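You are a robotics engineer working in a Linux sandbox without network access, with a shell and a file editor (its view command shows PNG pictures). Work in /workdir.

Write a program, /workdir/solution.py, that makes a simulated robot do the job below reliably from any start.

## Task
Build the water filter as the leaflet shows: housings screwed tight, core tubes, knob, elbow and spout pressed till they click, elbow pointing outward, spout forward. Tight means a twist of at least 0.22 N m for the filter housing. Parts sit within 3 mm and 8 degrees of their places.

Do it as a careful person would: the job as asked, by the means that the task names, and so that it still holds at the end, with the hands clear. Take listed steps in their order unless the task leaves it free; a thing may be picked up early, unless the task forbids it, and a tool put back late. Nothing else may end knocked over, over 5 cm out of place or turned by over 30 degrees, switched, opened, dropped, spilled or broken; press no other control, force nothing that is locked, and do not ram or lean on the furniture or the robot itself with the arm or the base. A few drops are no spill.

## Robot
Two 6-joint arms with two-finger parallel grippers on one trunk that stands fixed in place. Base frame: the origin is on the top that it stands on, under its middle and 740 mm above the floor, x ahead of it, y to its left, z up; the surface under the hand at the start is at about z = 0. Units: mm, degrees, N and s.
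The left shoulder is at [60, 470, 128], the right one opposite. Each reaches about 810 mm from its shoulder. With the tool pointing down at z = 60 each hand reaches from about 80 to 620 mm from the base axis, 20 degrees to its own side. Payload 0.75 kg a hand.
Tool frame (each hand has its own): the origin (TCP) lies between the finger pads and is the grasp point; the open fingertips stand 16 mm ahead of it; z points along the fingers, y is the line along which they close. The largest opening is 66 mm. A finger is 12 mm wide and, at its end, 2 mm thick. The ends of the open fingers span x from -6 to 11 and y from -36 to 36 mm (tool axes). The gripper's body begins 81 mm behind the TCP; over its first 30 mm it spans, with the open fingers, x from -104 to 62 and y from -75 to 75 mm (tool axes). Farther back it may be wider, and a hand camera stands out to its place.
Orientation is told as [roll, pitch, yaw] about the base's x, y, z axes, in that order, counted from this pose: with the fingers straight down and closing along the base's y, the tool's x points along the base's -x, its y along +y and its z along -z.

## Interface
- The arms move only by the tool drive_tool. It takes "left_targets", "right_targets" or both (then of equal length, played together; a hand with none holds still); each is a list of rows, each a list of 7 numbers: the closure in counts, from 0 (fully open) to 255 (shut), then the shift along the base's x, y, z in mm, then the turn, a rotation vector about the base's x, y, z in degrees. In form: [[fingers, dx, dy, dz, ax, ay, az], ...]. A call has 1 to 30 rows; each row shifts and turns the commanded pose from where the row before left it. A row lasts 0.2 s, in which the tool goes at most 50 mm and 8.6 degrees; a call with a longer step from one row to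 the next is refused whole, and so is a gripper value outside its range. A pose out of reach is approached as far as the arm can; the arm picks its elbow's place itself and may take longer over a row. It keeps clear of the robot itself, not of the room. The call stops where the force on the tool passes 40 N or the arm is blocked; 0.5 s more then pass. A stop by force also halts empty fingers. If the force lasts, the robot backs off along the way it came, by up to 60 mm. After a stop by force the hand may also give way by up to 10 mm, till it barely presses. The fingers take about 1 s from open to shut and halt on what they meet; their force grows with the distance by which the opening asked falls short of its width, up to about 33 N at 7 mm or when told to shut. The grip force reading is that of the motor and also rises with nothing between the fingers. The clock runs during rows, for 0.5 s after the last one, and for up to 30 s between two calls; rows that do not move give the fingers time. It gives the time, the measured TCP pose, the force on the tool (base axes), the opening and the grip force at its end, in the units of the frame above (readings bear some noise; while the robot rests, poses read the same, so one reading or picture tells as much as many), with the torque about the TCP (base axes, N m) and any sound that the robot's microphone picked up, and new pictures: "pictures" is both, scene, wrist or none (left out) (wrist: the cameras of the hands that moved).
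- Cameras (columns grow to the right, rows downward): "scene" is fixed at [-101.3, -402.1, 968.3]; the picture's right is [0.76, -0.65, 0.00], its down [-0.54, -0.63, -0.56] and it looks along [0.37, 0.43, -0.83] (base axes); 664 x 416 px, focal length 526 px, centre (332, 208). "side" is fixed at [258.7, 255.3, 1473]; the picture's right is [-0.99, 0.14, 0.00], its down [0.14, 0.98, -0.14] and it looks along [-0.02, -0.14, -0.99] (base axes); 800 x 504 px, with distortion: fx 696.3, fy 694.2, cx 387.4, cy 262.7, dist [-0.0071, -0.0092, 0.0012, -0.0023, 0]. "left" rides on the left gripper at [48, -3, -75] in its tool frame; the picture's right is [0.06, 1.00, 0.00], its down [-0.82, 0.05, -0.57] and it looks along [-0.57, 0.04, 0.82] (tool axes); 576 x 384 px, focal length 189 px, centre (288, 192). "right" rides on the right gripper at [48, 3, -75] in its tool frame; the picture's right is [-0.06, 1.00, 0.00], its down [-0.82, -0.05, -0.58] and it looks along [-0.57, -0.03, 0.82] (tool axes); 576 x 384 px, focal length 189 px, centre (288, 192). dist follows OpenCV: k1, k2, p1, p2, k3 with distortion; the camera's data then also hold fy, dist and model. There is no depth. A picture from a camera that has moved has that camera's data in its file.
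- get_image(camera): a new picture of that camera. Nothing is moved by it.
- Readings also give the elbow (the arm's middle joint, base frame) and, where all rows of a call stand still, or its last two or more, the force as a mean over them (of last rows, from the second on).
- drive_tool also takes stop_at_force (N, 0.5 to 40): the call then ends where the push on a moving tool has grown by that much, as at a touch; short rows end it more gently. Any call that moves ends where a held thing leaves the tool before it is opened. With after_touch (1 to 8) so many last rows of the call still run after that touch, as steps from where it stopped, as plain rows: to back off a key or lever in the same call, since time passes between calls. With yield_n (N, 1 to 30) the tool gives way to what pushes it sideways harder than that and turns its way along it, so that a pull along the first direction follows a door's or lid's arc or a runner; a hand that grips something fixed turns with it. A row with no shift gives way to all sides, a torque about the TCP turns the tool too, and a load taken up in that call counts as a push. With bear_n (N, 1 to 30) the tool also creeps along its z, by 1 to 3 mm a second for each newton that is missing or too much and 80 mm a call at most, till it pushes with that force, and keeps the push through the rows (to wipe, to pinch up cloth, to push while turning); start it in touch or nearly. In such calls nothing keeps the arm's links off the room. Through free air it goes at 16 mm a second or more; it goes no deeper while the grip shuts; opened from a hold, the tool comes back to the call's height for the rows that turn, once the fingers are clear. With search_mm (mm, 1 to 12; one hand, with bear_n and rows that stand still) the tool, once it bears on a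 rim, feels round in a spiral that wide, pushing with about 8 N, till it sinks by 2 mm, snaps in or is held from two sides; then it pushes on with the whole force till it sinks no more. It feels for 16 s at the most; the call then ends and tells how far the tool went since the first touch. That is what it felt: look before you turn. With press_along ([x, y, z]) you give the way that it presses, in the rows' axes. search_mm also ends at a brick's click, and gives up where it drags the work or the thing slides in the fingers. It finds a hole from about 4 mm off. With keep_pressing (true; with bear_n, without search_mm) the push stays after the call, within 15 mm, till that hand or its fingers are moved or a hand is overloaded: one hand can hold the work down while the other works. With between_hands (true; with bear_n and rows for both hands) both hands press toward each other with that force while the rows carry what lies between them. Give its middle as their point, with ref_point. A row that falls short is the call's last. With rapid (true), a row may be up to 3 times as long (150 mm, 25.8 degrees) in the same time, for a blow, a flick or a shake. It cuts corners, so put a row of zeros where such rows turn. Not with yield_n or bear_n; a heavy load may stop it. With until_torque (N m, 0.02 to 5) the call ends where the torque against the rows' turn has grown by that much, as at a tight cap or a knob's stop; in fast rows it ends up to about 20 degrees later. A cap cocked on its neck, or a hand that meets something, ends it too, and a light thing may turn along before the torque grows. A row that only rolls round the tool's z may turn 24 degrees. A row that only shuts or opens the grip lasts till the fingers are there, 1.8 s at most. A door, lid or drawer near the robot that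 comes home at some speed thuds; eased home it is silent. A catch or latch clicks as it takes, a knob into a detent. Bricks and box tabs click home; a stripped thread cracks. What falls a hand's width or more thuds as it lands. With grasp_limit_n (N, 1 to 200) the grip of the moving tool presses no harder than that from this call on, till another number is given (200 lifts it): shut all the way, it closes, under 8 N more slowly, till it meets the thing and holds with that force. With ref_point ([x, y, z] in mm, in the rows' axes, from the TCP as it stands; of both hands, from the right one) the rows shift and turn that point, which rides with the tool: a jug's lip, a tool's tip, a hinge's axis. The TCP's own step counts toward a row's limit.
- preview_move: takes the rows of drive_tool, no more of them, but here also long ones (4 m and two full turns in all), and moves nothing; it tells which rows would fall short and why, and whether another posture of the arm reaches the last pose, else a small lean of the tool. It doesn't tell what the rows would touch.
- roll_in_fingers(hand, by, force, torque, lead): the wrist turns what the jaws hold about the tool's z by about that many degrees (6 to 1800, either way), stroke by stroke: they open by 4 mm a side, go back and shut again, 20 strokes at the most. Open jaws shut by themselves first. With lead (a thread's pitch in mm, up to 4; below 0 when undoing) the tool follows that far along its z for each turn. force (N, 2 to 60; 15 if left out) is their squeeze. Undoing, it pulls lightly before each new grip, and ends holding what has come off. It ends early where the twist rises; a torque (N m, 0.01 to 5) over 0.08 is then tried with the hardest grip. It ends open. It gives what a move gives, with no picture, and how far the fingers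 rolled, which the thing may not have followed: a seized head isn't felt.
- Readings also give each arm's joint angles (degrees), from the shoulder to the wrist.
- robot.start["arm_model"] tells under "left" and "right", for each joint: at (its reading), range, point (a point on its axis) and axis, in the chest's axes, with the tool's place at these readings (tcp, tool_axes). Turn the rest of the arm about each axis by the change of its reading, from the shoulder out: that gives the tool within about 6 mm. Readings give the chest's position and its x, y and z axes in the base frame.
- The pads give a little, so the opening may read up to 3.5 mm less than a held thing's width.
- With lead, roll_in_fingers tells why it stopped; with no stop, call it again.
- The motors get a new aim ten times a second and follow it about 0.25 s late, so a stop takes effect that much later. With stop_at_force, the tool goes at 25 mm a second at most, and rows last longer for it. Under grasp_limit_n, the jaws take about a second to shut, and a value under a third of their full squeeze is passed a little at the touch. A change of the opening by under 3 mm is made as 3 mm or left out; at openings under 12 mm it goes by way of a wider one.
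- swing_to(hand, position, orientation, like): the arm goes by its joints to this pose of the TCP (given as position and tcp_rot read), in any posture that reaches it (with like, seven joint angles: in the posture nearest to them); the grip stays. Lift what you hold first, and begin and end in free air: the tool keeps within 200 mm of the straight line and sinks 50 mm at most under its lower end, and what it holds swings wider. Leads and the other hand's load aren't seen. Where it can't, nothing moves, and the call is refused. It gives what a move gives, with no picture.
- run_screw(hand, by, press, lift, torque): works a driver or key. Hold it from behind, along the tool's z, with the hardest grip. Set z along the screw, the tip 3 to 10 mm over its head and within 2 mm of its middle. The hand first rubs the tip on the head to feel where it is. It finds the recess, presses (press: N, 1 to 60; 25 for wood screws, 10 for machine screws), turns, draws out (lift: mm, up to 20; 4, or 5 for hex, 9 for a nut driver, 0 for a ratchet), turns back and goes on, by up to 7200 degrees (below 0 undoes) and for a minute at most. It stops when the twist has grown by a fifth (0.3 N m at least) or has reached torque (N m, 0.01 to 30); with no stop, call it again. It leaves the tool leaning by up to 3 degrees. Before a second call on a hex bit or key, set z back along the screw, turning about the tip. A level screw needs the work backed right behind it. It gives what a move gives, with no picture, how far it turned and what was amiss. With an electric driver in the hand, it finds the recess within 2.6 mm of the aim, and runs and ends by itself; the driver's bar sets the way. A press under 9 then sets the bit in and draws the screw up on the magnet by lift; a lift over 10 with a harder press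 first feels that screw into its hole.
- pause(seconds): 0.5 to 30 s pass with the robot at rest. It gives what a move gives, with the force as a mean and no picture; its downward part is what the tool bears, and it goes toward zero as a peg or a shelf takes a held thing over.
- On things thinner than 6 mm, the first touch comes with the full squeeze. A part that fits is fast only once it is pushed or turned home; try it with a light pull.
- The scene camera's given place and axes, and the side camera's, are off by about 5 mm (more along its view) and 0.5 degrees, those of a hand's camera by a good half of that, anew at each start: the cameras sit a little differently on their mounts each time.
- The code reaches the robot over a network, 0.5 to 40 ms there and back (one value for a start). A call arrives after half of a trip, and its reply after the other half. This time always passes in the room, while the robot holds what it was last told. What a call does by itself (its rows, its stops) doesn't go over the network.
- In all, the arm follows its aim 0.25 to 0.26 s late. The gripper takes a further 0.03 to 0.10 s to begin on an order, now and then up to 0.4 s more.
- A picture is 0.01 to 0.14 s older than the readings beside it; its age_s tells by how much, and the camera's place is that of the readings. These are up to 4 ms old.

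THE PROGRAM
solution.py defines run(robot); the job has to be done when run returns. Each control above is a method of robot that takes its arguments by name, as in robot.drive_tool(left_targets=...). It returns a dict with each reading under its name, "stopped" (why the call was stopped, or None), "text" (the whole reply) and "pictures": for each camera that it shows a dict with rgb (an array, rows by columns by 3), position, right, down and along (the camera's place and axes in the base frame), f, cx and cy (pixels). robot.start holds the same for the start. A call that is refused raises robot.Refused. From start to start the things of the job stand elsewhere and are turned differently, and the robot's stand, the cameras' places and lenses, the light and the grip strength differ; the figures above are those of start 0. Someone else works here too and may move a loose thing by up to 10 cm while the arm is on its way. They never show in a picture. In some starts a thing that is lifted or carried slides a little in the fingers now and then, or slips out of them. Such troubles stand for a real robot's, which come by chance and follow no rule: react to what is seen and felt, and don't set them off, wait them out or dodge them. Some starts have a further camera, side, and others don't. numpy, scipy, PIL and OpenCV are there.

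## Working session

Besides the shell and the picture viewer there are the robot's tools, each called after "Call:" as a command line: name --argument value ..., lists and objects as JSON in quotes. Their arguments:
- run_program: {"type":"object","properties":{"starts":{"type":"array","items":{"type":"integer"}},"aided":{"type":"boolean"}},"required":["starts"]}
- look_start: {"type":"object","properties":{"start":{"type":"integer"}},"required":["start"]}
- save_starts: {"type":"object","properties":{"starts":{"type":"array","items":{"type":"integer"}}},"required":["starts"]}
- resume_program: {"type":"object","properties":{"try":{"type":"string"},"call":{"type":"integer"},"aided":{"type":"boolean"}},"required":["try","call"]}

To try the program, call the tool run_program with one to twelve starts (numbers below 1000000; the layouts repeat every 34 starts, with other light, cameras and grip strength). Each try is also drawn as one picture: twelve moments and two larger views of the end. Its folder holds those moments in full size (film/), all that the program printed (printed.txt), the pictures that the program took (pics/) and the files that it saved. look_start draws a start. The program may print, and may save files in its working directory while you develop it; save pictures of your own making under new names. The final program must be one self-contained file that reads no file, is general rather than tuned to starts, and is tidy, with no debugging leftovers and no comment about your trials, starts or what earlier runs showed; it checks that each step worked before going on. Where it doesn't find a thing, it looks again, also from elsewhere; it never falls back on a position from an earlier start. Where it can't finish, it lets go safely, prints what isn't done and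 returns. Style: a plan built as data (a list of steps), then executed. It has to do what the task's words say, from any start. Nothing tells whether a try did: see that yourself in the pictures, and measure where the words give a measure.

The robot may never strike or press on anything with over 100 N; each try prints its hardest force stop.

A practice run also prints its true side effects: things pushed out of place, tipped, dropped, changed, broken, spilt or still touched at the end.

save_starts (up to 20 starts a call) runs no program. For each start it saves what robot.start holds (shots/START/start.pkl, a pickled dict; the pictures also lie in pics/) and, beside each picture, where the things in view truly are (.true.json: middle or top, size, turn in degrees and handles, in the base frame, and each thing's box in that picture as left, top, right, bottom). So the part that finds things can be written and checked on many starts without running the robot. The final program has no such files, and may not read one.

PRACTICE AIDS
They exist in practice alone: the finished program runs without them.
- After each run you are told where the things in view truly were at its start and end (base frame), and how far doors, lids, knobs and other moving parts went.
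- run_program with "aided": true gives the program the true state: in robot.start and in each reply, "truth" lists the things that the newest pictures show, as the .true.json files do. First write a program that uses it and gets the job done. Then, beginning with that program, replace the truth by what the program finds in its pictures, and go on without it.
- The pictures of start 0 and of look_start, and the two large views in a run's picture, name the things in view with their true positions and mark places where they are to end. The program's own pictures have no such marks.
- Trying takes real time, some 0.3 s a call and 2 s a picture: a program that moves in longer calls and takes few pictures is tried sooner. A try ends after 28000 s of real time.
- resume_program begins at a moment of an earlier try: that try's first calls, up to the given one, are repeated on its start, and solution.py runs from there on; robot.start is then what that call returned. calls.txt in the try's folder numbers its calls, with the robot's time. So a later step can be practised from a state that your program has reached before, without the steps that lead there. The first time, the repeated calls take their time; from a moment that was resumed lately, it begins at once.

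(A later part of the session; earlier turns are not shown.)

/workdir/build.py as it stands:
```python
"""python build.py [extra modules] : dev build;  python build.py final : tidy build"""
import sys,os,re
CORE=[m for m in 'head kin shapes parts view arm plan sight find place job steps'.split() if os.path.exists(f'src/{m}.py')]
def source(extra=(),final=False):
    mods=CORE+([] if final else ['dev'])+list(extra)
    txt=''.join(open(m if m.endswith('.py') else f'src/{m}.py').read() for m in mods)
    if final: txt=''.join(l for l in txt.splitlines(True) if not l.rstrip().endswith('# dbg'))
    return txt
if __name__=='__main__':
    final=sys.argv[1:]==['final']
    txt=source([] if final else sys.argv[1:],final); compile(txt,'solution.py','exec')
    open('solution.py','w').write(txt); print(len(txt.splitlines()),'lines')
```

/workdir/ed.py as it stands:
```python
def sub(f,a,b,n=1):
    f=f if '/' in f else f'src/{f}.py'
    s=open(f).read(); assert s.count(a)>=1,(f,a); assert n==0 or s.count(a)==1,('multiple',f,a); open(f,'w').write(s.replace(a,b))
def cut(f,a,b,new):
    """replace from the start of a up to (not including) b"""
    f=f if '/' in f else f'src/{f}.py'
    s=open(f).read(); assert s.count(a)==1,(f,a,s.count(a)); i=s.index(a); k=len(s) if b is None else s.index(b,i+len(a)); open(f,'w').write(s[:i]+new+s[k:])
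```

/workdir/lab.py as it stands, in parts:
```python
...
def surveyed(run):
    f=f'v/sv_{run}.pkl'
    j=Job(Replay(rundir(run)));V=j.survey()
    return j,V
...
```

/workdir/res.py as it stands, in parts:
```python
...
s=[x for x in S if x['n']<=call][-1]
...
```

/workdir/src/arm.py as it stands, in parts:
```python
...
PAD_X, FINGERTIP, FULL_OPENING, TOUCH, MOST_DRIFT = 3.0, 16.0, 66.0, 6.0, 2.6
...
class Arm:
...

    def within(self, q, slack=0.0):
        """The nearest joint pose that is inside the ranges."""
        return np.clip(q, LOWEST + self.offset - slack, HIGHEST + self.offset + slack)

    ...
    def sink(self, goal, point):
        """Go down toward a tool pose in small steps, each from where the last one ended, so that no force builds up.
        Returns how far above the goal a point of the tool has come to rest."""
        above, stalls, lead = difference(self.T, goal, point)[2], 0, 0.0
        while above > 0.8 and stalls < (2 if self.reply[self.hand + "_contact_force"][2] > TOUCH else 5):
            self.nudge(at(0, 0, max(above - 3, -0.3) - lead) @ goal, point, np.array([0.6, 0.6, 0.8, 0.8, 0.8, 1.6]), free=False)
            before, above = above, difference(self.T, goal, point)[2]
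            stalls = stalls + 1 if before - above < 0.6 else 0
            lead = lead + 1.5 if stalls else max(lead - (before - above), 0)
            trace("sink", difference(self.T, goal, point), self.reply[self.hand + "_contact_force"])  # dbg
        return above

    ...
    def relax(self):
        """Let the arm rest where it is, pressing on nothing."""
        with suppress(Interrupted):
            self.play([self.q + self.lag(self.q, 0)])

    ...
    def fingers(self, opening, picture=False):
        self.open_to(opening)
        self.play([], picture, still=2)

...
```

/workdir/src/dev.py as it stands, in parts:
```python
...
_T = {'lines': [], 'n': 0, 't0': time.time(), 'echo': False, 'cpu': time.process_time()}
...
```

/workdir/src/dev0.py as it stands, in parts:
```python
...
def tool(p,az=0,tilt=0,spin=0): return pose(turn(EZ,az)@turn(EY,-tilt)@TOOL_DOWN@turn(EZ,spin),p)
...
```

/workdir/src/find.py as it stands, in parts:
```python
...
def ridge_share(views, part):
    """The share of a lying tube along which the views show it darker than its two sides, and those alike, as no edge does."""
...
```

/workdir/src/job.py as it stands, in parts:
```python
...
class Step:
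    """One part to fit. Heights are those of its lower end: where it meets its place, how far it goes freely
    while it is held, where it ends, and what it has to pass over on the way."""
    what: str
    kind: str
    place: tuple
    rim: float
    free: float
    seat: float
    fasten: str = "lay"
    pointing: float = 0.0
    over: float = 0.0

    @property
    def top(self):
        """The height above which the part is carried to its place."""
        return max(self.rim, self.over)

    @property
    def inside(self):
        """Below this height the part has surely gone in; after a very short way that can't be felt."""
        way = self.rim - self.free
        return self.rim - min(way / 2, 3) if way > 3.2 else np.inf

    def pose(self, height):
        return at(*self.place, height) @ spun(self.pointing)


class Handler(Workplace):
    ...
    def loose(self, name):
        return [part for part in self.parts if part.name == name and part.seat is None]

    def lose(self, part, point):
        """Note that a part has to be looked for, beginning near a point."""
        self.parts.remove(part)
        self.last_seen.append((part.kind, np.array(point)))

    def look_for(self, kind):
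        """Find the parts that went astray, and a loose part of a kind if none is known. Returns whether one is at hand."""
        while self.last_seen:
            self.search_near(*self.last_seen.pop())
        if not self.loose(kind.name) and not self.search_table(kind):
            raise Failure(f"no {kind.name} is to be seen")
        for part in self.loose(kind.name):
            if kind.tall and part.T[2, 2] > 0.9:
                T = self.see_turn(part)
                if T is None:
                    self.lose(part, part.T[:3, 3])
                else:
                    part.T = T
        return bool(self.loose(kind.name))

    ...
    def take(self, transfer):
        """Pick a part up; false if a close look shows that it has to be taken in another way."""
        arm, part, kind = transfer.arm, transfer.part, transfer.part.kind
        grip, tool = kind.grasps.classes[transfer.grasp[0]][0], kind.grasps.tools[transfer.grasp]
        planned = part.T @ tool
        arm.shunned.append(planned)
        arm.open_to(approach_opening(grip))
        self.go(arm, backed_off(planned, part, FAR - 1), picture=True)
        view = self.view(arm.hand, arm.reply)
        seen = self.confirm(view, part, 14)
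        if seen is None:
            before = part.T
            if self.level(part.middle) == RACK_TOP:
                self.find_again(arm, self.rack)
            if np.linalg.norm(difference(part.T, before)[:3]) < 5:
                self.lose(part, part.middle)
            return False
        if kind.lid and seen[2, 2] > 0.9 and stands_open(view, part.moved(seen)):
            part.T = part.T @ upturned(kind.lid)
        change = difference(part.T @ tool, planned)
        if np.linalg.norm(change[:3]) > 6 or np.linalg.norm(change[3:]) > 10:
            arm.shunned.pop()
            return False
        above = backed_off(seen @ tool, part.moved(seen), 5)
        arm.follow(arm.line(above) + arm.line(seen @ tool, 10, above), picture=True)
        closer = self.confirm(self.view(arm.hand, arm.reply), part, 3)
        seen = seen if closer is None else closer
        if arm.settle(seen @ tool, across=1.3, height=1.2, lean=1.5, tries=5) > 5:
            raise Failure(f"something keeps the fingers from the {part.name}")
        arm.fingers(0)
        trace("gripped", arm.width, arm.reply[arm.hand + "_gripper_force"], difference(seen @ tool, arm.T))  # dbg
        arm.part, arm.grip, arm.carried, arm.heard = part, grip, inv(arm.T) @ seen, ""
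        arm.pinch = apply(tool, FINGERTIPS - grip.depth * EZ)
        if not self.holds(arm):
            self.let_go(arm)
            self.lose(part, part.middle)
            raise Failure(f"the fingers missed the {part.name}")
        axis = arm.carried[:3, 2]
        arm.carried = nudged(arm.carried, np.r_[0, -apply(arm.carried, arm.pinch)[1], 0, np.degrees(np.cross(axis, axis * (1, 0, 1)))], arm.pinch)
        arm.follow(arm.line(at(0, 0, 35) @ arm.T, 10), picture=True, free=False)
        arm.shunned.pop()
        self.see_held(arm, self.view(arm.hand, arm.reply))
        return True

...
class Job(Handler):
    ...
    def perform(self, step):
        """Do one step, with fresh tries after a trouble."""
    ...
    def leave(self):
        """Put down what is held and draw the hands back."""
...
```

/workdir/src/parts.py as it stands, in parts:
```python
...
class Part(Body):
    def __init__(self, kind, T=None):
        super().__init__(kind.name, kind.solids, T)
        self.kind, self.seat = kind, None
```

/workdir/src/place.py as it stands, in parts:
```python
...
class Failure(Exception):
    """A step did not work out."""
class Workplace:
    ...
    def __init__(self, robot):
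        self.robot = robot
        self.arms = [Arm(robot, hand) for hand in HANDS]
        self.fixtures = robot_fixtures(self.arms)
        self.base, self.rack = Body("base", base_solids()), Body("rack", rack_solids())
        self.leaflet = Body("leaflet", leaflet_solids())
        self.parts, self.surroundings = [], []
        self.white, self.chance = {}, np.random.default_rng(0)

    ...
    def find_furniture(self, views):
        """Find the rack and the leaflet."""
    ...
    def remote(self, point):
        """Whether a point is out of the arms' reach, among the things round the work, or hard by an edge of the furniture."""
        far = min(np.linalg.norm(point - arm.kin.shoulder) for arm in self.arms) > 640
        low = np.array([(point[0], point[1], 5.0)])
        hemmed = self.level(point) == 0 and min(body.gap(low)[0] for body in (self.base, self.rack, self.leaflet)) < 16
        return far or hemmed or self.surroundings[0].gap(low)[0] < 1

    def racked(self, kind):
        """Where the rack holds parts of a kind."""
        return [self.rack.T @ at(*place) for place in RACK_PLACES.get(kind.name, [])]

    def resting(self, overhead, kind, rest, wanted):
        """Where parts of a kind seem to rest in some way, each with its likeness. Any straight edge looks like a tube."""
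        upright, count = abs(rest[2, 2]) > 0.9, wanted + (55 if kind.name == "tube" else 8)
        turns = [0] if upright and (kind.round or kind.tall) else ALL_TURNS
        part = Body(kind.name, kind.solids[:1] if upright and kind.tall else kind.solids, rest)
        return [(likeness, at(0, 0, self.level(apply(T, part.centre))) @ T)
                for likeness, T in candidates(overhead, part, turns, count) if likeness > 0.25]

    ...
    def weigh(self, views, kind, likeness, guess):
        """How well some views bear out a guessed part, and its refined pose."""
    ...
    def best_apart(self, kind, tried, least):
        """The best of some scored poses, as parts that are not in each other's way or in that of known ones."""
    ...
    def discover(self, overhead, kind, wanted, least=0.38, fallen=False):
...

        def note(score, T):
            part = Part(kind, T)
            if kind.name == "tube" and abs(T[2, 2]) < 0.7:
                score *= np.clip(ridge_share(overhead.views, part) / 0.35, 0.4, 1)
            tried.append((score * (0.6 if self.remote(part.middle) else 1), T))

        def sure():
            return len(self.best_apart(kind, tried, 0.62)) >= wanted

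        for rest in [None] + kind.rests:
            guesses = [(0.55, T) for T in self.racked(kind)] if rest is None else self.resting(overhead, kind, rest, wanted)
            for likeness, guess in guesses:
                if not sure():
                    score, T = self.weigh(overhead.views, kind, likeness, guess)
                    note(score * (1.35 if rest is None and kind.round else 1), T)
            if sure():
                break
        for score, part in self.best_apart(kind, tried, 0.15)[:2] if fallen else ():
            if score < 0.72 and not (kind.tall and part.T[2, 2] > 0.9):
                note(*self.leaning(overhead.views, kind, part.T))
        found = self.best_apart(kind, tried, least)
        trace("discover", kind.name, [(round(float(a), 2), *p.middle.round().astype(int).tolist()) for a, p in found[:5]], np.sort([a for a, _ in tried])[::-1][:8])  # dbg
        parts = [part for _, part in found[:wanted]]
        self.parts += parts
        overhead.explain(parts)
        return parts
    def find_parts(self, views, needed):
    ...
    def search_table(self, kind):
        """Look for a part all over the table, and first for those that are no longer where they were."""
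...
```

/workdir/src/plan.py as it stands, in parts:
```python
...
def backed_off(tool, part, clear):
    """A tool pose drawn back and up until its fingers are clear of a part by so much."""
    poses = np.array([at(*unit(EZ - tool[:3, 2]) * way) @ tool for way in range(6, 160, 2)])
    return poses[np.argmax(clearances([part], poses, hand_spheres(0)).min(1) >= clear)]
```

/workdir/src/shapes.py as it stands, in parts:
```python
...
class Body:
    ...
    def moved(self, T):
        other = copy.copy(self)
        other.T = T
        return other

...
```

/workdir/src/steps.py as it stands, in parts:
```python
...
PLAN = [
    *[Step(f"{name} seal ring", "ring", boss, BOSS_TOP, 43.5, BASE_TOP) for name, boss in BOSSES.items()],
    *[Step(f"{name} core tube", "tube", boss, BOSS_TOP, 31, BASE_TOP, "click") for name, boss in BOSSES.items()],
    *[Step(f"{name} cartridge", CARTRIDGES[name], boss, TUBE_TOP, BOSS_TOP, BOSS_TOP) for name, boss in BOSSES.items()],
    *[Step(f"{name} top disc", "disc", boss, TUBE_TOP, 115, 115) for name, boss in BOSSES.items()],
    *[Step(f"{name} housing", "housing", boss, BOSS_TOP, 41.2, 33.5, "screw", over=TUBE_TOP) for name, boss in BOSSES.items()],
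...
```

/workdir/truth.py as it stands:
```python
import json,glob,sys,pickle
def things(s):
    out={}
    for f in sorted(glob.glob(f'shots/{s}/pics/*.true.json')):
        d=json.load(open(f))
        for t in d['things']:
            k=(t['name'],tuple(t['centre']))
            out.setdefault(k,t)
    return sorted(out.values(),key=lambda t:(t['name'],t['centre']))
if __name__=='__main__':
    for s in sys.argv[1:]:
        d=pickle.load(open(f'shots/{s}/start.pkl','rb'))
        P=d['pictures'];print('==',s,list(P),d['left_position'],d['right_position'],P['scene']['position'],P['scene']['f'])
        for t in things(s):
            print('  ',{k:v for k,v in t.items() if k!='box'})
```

```bash
cd /workdir && grep -n "remote\|contact_force" src/*.py | grep -v "dbg\|dev" && python - <<'E'
from ed import *
sub('place','''        far = min(np.linalg.norm(point - arm.kin.shoulder) for arm in self.arms) > 640
''','''        far = min(np.linalg.norm(point - arm.kin.shoulder) for arm in self.arms) > 640 or abs(point[1] - self.leaflet.T[1, 3]) > 540
''')
sub('place','"""Whether a point is out of the arms\' reach, among the things round the work, or hard by an edge of the furniture."""','"""Whether a point is far from the arms or the leaflet, among the things round the work, or hard by an edge of the furniture."""')
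sub('place','''    def racked(self, kind):''','''    def credit(self, views, part):
        """How far to believe in a seeming part: less in a remote place, near one that could not be taken, or if it is a mere edge."""
        doubted = any(other.kind is part.kind and np.linalg.norm(other.middle - part.middle) < 200 for other in self.doubted)
        credit = 0.6 if doubted or self.remote(part.middle) else 1.0
        if part.name == "tube" and abs(part.T[2, 2]) < 0.7:
            credit *= np.clip(ridge_share(views, part) / 0.35, 0.4, 1)
        return credit

    def racked(self, kind):''')
cut('place','        def note(score, T):','        for score, part in self.best_apart(kind, tried, 0.15)','''        def note(score, T):
            tried.append((score * self.credit(overhead.views, Part(kind, T)), T))

        def enough(score):
            return len(self.best_apart(kind, tried, score)) >= wanted

        for rest in [None] + kind.rests:
            guesses = [(0.55, T) for T in self.racked(kind)] if rest is None else self.resting(overhead, kind, rest, wanted)
            for likeness, guess in guesses:
                if not enough(0.62):
                    score, T = self.weigh(overhead.views, kind, likeness, guess)
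                    note(score * (1.35 if rest is None and kind.round else 1), T)
            if enough(0.38 if rest is None and not fallen else 0.62):
                break
''')
sub('place','self.parts, self.surroundings = [], []','self.parts, self.doubted, self.surroundings = [], [], []')
sub('parts','self.kind, self.seat = kind, None','self.kind, self.seat, self.misses = kind, None, 0')
sub('job','''        if not self.loose(kind.name) and not self.search_table(kind):
            raise''','''        if not self.loose(kind.name) and not self.search_table(kind):
            self.doubted = []
            raise''')
sub('job','''        planned = part.T @ tool
        arm.shunned.append(planned)
''','''        planned = part.T @ tool
        if part.misses > 3:
            self.doubted.append(part)
            self.lose(part, part.middle)
            return False
        part.misses += 1
        arm.shunned.append(planned)
''')
sub('job','"""Pick a part up; false if a close look shows that it has to be taken in another way."""','"""Pick a part up; false if a close look shows that it has to be taken in another way, or if it eludes the hand time and again."""')
sub('job','''        above = backed_off(seen @ tool, part.moved(seen), 5)
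''','''        part.misses += 1
        above = backed_off(seen @ tool, part.moved(seen), 5)
''')
sub('job','''            raise Failure(f"something keeps the fingers from the {part.name}")
        arm.fingers(0)
''','''            raise Failure(f"something keeps the fingers from the {part.name}")
        if arm.borne > 2 * TOUCH:
            arm.relax()
        arm.fingers(0)
''')
sub('job','''            raise Failure(f"the fingers missed the {part.name}")
        axis = arm.carried[:3, 2]
''','''            raise Failure(f"the fingers missed the {part.name}")
        part.misses, axis = 0, arm.carried[:3, 2]
''')
sub('arm','''    def within(self, q, slack=0.0):''','''    @property
    def borne(self):
        """The upward force on the tool."""
        return self.reply[self.hand + "_contact_force"][2]

    def within(self, q, slack=0.0):''')
sub('arm','(2 if self.reply[self.hand + "_contact_force"][2] > TOUCH else 5)','(2 if self.borne > TOUCH else 5)')
E
python build.py; cat lab.py | head -80
```

```text
src/arm.py:212:        while above > 0.8 and stalls < (2 if self.reply[self.hand + "_contact_force"][2] > TOUCH else 5):
src/place.py:193:    def remote(self, point):
src/place.py:278:            tried.append((score * (0.6 if self.remote(part.middle) else 1), T))
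2607 lines
"""offline: exec(open('lab.py').read())"""
import build,sys,os,json,glob
exec(compile(build.source(),'built','exec'))
open('built','w').write(build.source())
exec(open('src/dv.py').read())
from truth import things
def shot(s): return pickle.load(open(f'shots/{s}/start.pkl','rb'))
def rundir(r):
    if isinstance(r,int): r=f'{r:03d}'
    g=sorted(glob.glob(f'runs/{r}*')); return g[0]
class Done(BaseException): pass
class Replay:
    class Refused(Exception): pass
    def __init__(s,d,upto=10**9):
        s.d=d;s.L=pickle.load(open(d+'/log.pkl','rb'));s.i=0;s.upto=upto;s.files={}
        F={}
        for f in sorted(glob.glob(d+'/pics/*.png'),key=lambda f:int(os.path.basename(f).split('_')[0])): F.setdefault(os.path.basename(f)[:-4].split('_')[1],[]).append(f)
        for i,(n,k,r,t) in enumerate(s.L):
            for c in (r.get('pictures') or {}): s.files[i,c]=F[c].pop(0)
        s.start=s.get(0)
    def get(s,i):
        r=dict(s.L[i][2])
        if r.get('pictures'): r['pictures']={c:{**p,'rgb':cv2.imread(s.files[i,c])[:,:,::-1]} for c,p in r['pictures'].items()}
        return r
    def __getattr__(s,n):
        def g(**k):
            s.i+=1;_T['n']=s.i
            if s.i>=len(s.L) or s.i>s.upto: raise Done()
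            if s.L[s.i][0]!=n: print('DIVERGED',s.i,n,s.L[s.i][0]); raise Done()
            if 'refused' in s.L[s.i][2]: raise s.Refused(s.L[s.i][2]['refused'])
            return s.get(s.i)
        return g
def rgb8(im,gain=150): return np.clip(np.nan_to_num(im[:,:,::-1])*gain,0,255).astype('uint8')
def zoom(v,p,r_mm,bodies=(),others=(),size=260,gain=140):
    p=np.array(p,float);uv=v.project(p);r=v.f/max(apply(inv(v.T),p)[2],20)*r_mm;k=size/2/r
    im=np.clip(cv2.warpAffine(v.image[:,:,::-1]*(0.6+.4*v.usable[...,None]).astype('f4'),np.array([[k,0,size/2-uv[0]*k],[0,k,size/2-uv[1]*k]]),(size,size),flags=cv2.INTER_CUBIC)*gain,0,255).astype('uint8')
    for b in bodies:
        e=Edges(v,b,[o for o in list(bodies)+list(others) if o is not b])
        if not len(e): continue
        e.match(b.T,1.5);ok=(e.weight>.2)&(abs(e.misses(b.T))<1.2)
        for q,o in zip((v.project(apply(b.T,e.points))-uv)*k+size/2,ok): cv2.circle(im,(int(q[0]*8),int(q[1]*8)),7,(0,255,0) if o else (0,0,255),-1,cv2.LINE_AA,3)
    return im
def jobfor(s):
    j=Job(Replay(rundir(SURV[s])));S=Surroundings.__new__(Surroundings);P,j.base.T,j.rack.T,j.leaflet.T,S.__dict__=pickle.load(open(f"v/found{s}.pkl","rb"));j.surroundings=[S,*behind_leaflet(j.leaflet.T)];j.parts=[Part(KINDS[n],T) for n,T in P];return j
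def surveyed(run):
    f=f'v/sv_{run}.pkl'
    j=Job(Replay(rundir(run)));V=j.survey()
    return j,V
SURV={0:'010_start0',6:'010_start6',10:'010_start10',13:'010_start13',18:'010_start18',23:'010_start23',27:'010_start27',30:'010_start30',2:'012_start2',9:'012_start9'}
def snaps(run): return pickle.load(open(rundir(run)+'/snaps.pkl','rb'))
_R={}
def restore(run,s):
    """job, arm, view at a snapshot"""
    if run not in _R: R=Replay(rundir(run));_R[run]=(R,Job(R))
    R,j=_R[run];j.white=s['white'];j.base.T,j.rack.T,j.leaflet.T=s['base'].copy(),s['rack'],s['leaflet']
    j.parts=[Part(KINDS[n],T.copy()) for n,T,_ in s['parts']]
    for p,(_,_,seat) in zip(j.parts,s['parts']): p.seat=seat
    for a,o,m,r in zip(j.arms,s['offset'],s['mount'],s['reply']): a.offset,a.mount,a.reply,a.part=o,m,r,None
    arm=next(a for a in j.arms if a.hand==s['hand'])
    if s['held']: k,g,arm.pinch,arm.carried=s['held'];arm.part=j.parts[k];arm.grip=Grip(**{f:g[f] for f in g if f in Grip.__dataclass_fields__})
    n=max(i for i,c in R.files if c==arm.hand and i<=s['n']);arm.reply=R.get(n)
    return j,arm,j.view(arm.hand,arm.reply)
```

```bash
cd /workdir && cat res.py v/test_a.py; cat > t94.py <<'E'
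exec(open('lab.py').read())
for run in sys.argv[1:]:
    _T['lines']=[]
    j,V=surveyed(run);j.find_furniture(V)
    try: j.find_parts(V,[s.kind for s in PLAN])
    except Done: pass
    print(run,*[l[:150] for l in _T['lines'] if 'discover' in l][:12],sep='\n')
E
timeout 500 python t94.py 031_start109
```

```text
"""res.py run call test.py : builds solution.py for resume_program, with the job's state of that moment; test.py defines test(job)"""
import sys,pickle,base64,zlib,subprocess,glob
run,call,body=sys.argv[1],int(sys.argv[2]),sys.argv[3]
d=glob.glob(f'runs/{run}')[0];L=pickle.load(open(d+'/log.pkl','rb'));S=pickle.load(open(d+'/snaps.pkl','rb'))
s=[x for x in S if x['n']<=call][-1]
blob=base64.b64encode(zlib.compress(pickle.dumps((L[0][2],s),2))).decode()
open('v/res_main.py','w').write(f'''

{open(body).read()}

def main(robot):
    import base64, zlib
    start, s = pickle.loads(zlib.decompress(base64.b64decode("{blob}")))
    now, robot.start = robot.start, start
    j = Job(robot)
    j.white = s['white']; j.base.T, j.rack.T, j.leaflet.T = s['base'], s['rack'], s['leaflet']
    j.parts = [Part(KINDS[n], T) for n, T, _ in s['parts']]
    for p, (_, _, seat) in zip(j.parts, s['parts']):
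        p.seat = seat
        for st in PLAN:
            if seat is not None and st.kind == p.name and np.allclose(seat, st.pose(st.seat)): j.fitted[st.what] = p; j.fast.add(st.what)
    for a, o, m in zip(j.arms, s['offset'], s['mount']):
        a.offset, a.mount, a.reply = o, m, now
        a.aim = a.kin.forward(a.q - a.offset + a.lag(a.q, 0)); a.open_to(a.width); a.resync()
    o = Overhead(j.fixed_views(), step=5); o.explain(j.things() + j.fixtures)
    j.surroundings = [Surroundings(o), *behind_leaflet(j.leaflet.T)]
    test(j)
''')
subprocess.run(['python','build.py','v/res_main.py'])
def test(j):
    for a in j.arms: a.part = None
    step = PLAN[5]
    part = [p for p in j.parts if p.name == 'tube' and p.seat is None]
    for p in part: j.parts.remove(p)
    j.fitted.pop(step.what, None); j.fast.discard(step.what)
    for p in [p for p in j.parts if p.name == 'tube' and np.allclose(p.seat, step.pose(step.seat))]: j.parts.remove(p)
    j.last_seen.append((KINDS['tube'], apply(j.base.T, (*step.place, 40))))
    globals()['TRIES'] = 3
    try: j.perform(step); print('done')
    except Failure as e: print('NOT', e)
    j.leave()
031_start109
[28] discover ring [(0.9, 458, 536, 18), (0.78, 363, 535, 19), (0.73, 269, 533, 21)] [0.9  0.78 0.73]
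[28] discover tube [(1.04, 256, 447, 64), (1.01, 366, 446, 63), (0.6, 310, 445, 63)] [1.04 1.01 0.6 ]
[28] discover housing [(0.77, 451, -133, 28), (0.71, 440, 186, 29), (0.7, 141, -62, 28)] [0.77 0.71 0.7 ]
[28] discover green cartridge [(0.89, 307, -67, 35)] [0.89]
[28] discover black cartridge [(0.87, 465, -33, 36)] [0.87]
[28] discover white cartridge [(0.86, 240, -183, 35)] [0.86]
[28] discover disc [(0.87, 464, 48, 2), (0.78, 141, 354, 2), (0.77, 420, 346, 3)] [0.87 0.78 0.77]
[28] discover valve [(0.72, 397, 52, 8)] [0.72]
[28] discover strainer [(0.81, 297, -11, 8)] [0.81]
[28] discover knob [(0.91, 119, 83, 8)] [0.91]
[28] discover elbow [(0.66, 300, 636, 13)] [0.66]
[28] discover spout [(0.46, 148, 641, 12)] [0.46 0.23 0.22 0.17 0.17 0.14 0.14 0.13]
```

```bash
cd /workdir && cat > v/test_b.py <<'E'
def test(j):
    for a in j.arms: a.part = None
    globals()['TRIES'] = 3
    try: j.perform(PLAN[5]); print('done')
    except Failure as e: print('NOT', e)
    j.leave()
E
python res.py 031_start109 117 v/test_b.py
```

```text
2634 lines
```

Call:
resume_program --try "031_start109" --call 117

```text
start 109: the program ran to its end; ended at 307 s after 42 calls; force stops 0; side effects: none; picture: runs/032_start109/film.png
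truly, at the start (base frame, mm): filter base middle [281.0, 205.0, 29.0], turned -93.0 degrees; seal ring middle [278.0, 532.0, 19.0], turned -90.0 degrees; white cartridge middle [242.0, -184.0, 35.0], turned 177.0 degrees; top disc middle [148.0, 354.0, 8.0], turned -56.0 degrees; seal ring middle [373.0, 532.0, 19.0], turned -90.0 degrees; black cartridge middle [468.0, -35.0, 35.0], turned 135.0 degrees; top disc middle [426.0, 342.0, 8.0], turned -64.0 degrees; seal ring middle [468.0, 532.0, 19.0], turned -90.0 degrees; green cartridge middle [310.0, -68.0, 35.0], turned 58.0 degrees; top disc middle [467.0, 45.0, 8.0], turned 33.0 degrees; inlet strainer middle [300.0, -11.0, 9.0], turned -128.0 degrees; check valve middle [399.0, 50.0, 9.0], turned 55.0 degrees; core tube middle [263.0, 445.0, 62.0], turned -90.0 degrees; filter housing middle [143.0, -60.0, 28.0], turned -99.0 degrees; core tube middle [318.0, 445.0, 62.0], turned -90.0 degrees; filter housing middle [455.0, -136.0, 28.0], turned 146.0 degrees
truly, at the end (base frame, mm): filter base middle [281.0, 205.0, 29.0], turned -93.0 degrees; seal ring middle [303.0, 289.0, 31.0], turned -123.0 degrees; white cartridge middle [242.0, -184.0, 35.0], turned 177.0 degrees; top disc middle [148.0, 354.0, 8.0], turned -56.0 degrees; seal ring middle [299.0, 203.0, 31.0], turned -138.0 degrees; black cartridge middle [468.0, -35.0, 35.0], turned 135.0 degrees; top disc middle [426.0, 342.0, 8.0], turned -64.0 degrees; seal ring middle [295.0, 118.0, 31.0], turned -139.0 degrees; green cartridge middle [310.0, -68.0, 35.0], turned 58.0 degrees; top disc middle [467.0, 45.0, 8.0], turned 33.0 degrees; inlet strainer middle [300.0, -11.0, 9.0], turned -128.0 degrees; check valve middle [399.0, 50.0, 9.0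], turned 55.0 degrees; core tube middle [299.0, 204.0, 82.0], turned -138.0 degrees; filter housing middle [143.0, -60.0, 28.0], turned -99.0 degrees; core tube middle [295.0, 119.0, 82.0], turned -153.0 degrees; filter housing middle [455.0, -136.0, 28.0], turned 146.0 degrees
TROUBLE 15 mineral core tube the fingers missed the tube
done
calls 42 real 232 cpu 2
```

```bash
cd /workdir && grep -v "settle\|sink" runs/032_start109/trace.txt | cut -c1-170
```

```text
[1] resync left [ 0.32 -0.4   0.18] [0. 0. 0. 0. 0. 0.] [0. 0. 0. 0. 0. 0.]
[2] resync right [0.1 0.  0. ] [0. 0. 0. 0. 0. 0.] [0. 0. 0. 0. 0. 0.]
[5] resync left [-0.   0.1 -0.1] [0. 0. 0. 0. 0. 0.] [0. 0. 0. 0. 0. 0.]
[5] choose mineral core tube right 24.74 70 75 0 [ 489.38 -373.58    4.81] None
[7] confirm tube 0.43 [ 5.5   5.31  0.17  0.    0.   -0.65] [0.43 0.34 0.32] 
[7] choose mineral core tube right 24.74 70 75 0 [ 495.48 -368.27    4.81] None
[8] confirm tube 0.43 [ 5.02  1.72  0.16  0.   -0.   -0.62] [0.43 0.35 0.32] 
[9] confirm tube 0.05 [-5.9   0.6   0.    0.   -0.   -8.43] [0.05 0.01] 
[12] gripped 0.00 25.50 [ 0.62 -0.1  -0.32 -0.15 -0.02  0.04]
[14] opened [-0.1  -0.61  0.  ]
[15] TROUBLE mineral core tube the fingers missed the tube
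[18] resync right [-0.  -0.1  1.8] [ 0.1   0.43  0.12 -0.03  0.08 -0.  ] [ 0.03  0.09  0.26  0.04 -0.15  0.05]
[20] leaning 0.33 [ -0.36   0.42   0.83 272.36 421.51  12.01]
[20] discover tube [(0.72, 310, 445, 63)] [0.72 0.25 0.23]
[20] choose mineral core tube left 0.00 66 0 6 [309.34 444.98   9.32] None
[22] confirm tube 0.49 [-2.    0.74 -0.33 -0.35 -0.23  0.01] [0.49 0.49 0.39] leans
[23] confirm tube 0.55 [ 1.21  0.61  0.    0.75 -0.37  0.02] [0.55 0.55] leans
[25] gripped 8.40 33.20 [-0.36  0.08 -0.02  0.1  -0.18  0.11]
[26] held tube 8.40  0.34 [ 0.22  0.03  0.56 -0.1  -0.13 -0.  ] 0.31 [ 2.47 -0.41  2.59  0.24  9.66 -0.02]
[27] held tube 8.40  0.42 [ 0.02 -0.11  0.04  0.03 -0.07  0.  ] 0.50 [ 1.97 -0.04 -1.83 -0.   -1.31 -0.  ]
[27] base 407 432 [ 0.38 -0.04  0.5   0.49  0.09  0.06]
[34] enter tube [-0.29 -0.27 38.06  0.45  0.13  0.04]
[36] TOLD heard: snap
[36] pressed 6 [-0.16 -0.27 28.52 -0.09 -0.13  0.17] [5.4, -6.8, 20.1] heard: snap
[38] opened [0.19 0.1  0.1 ]
[39] base 410 437 [ 0.38  0.5   0.41  0.29 -0.25 -0.  ]
[39] FITTED mineral core tube 0.39 [ 0.43 -0.04  3.3   0.35 -1.13 -0.04] [0.38 0.39 0.28 0.38]
[40] base 469 509 [-0.13 -0.1   0.01  0.11 -0.22 -0.18]
[40] FITTED mineral core tube 0.20 [ 0.4   0.15 14.9   0.44 -1.14 -0.03] [0.16 0.19 0.17 0.2 ]
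[41] base 639 690 [-0.53 -0.45  0.05 -0.03 -0.11  0.06]
[41] FITTED mineral core tube 0.71 [-0.54 -0.03  0.44 -0.23  0.39  0.01] [0.71 0.67 0.7  0.55]
```

```bash
cd /workdir && python build.py && rm -rf old/src_033 && cp -r src old/src_033
```

```text
2607 lines
```

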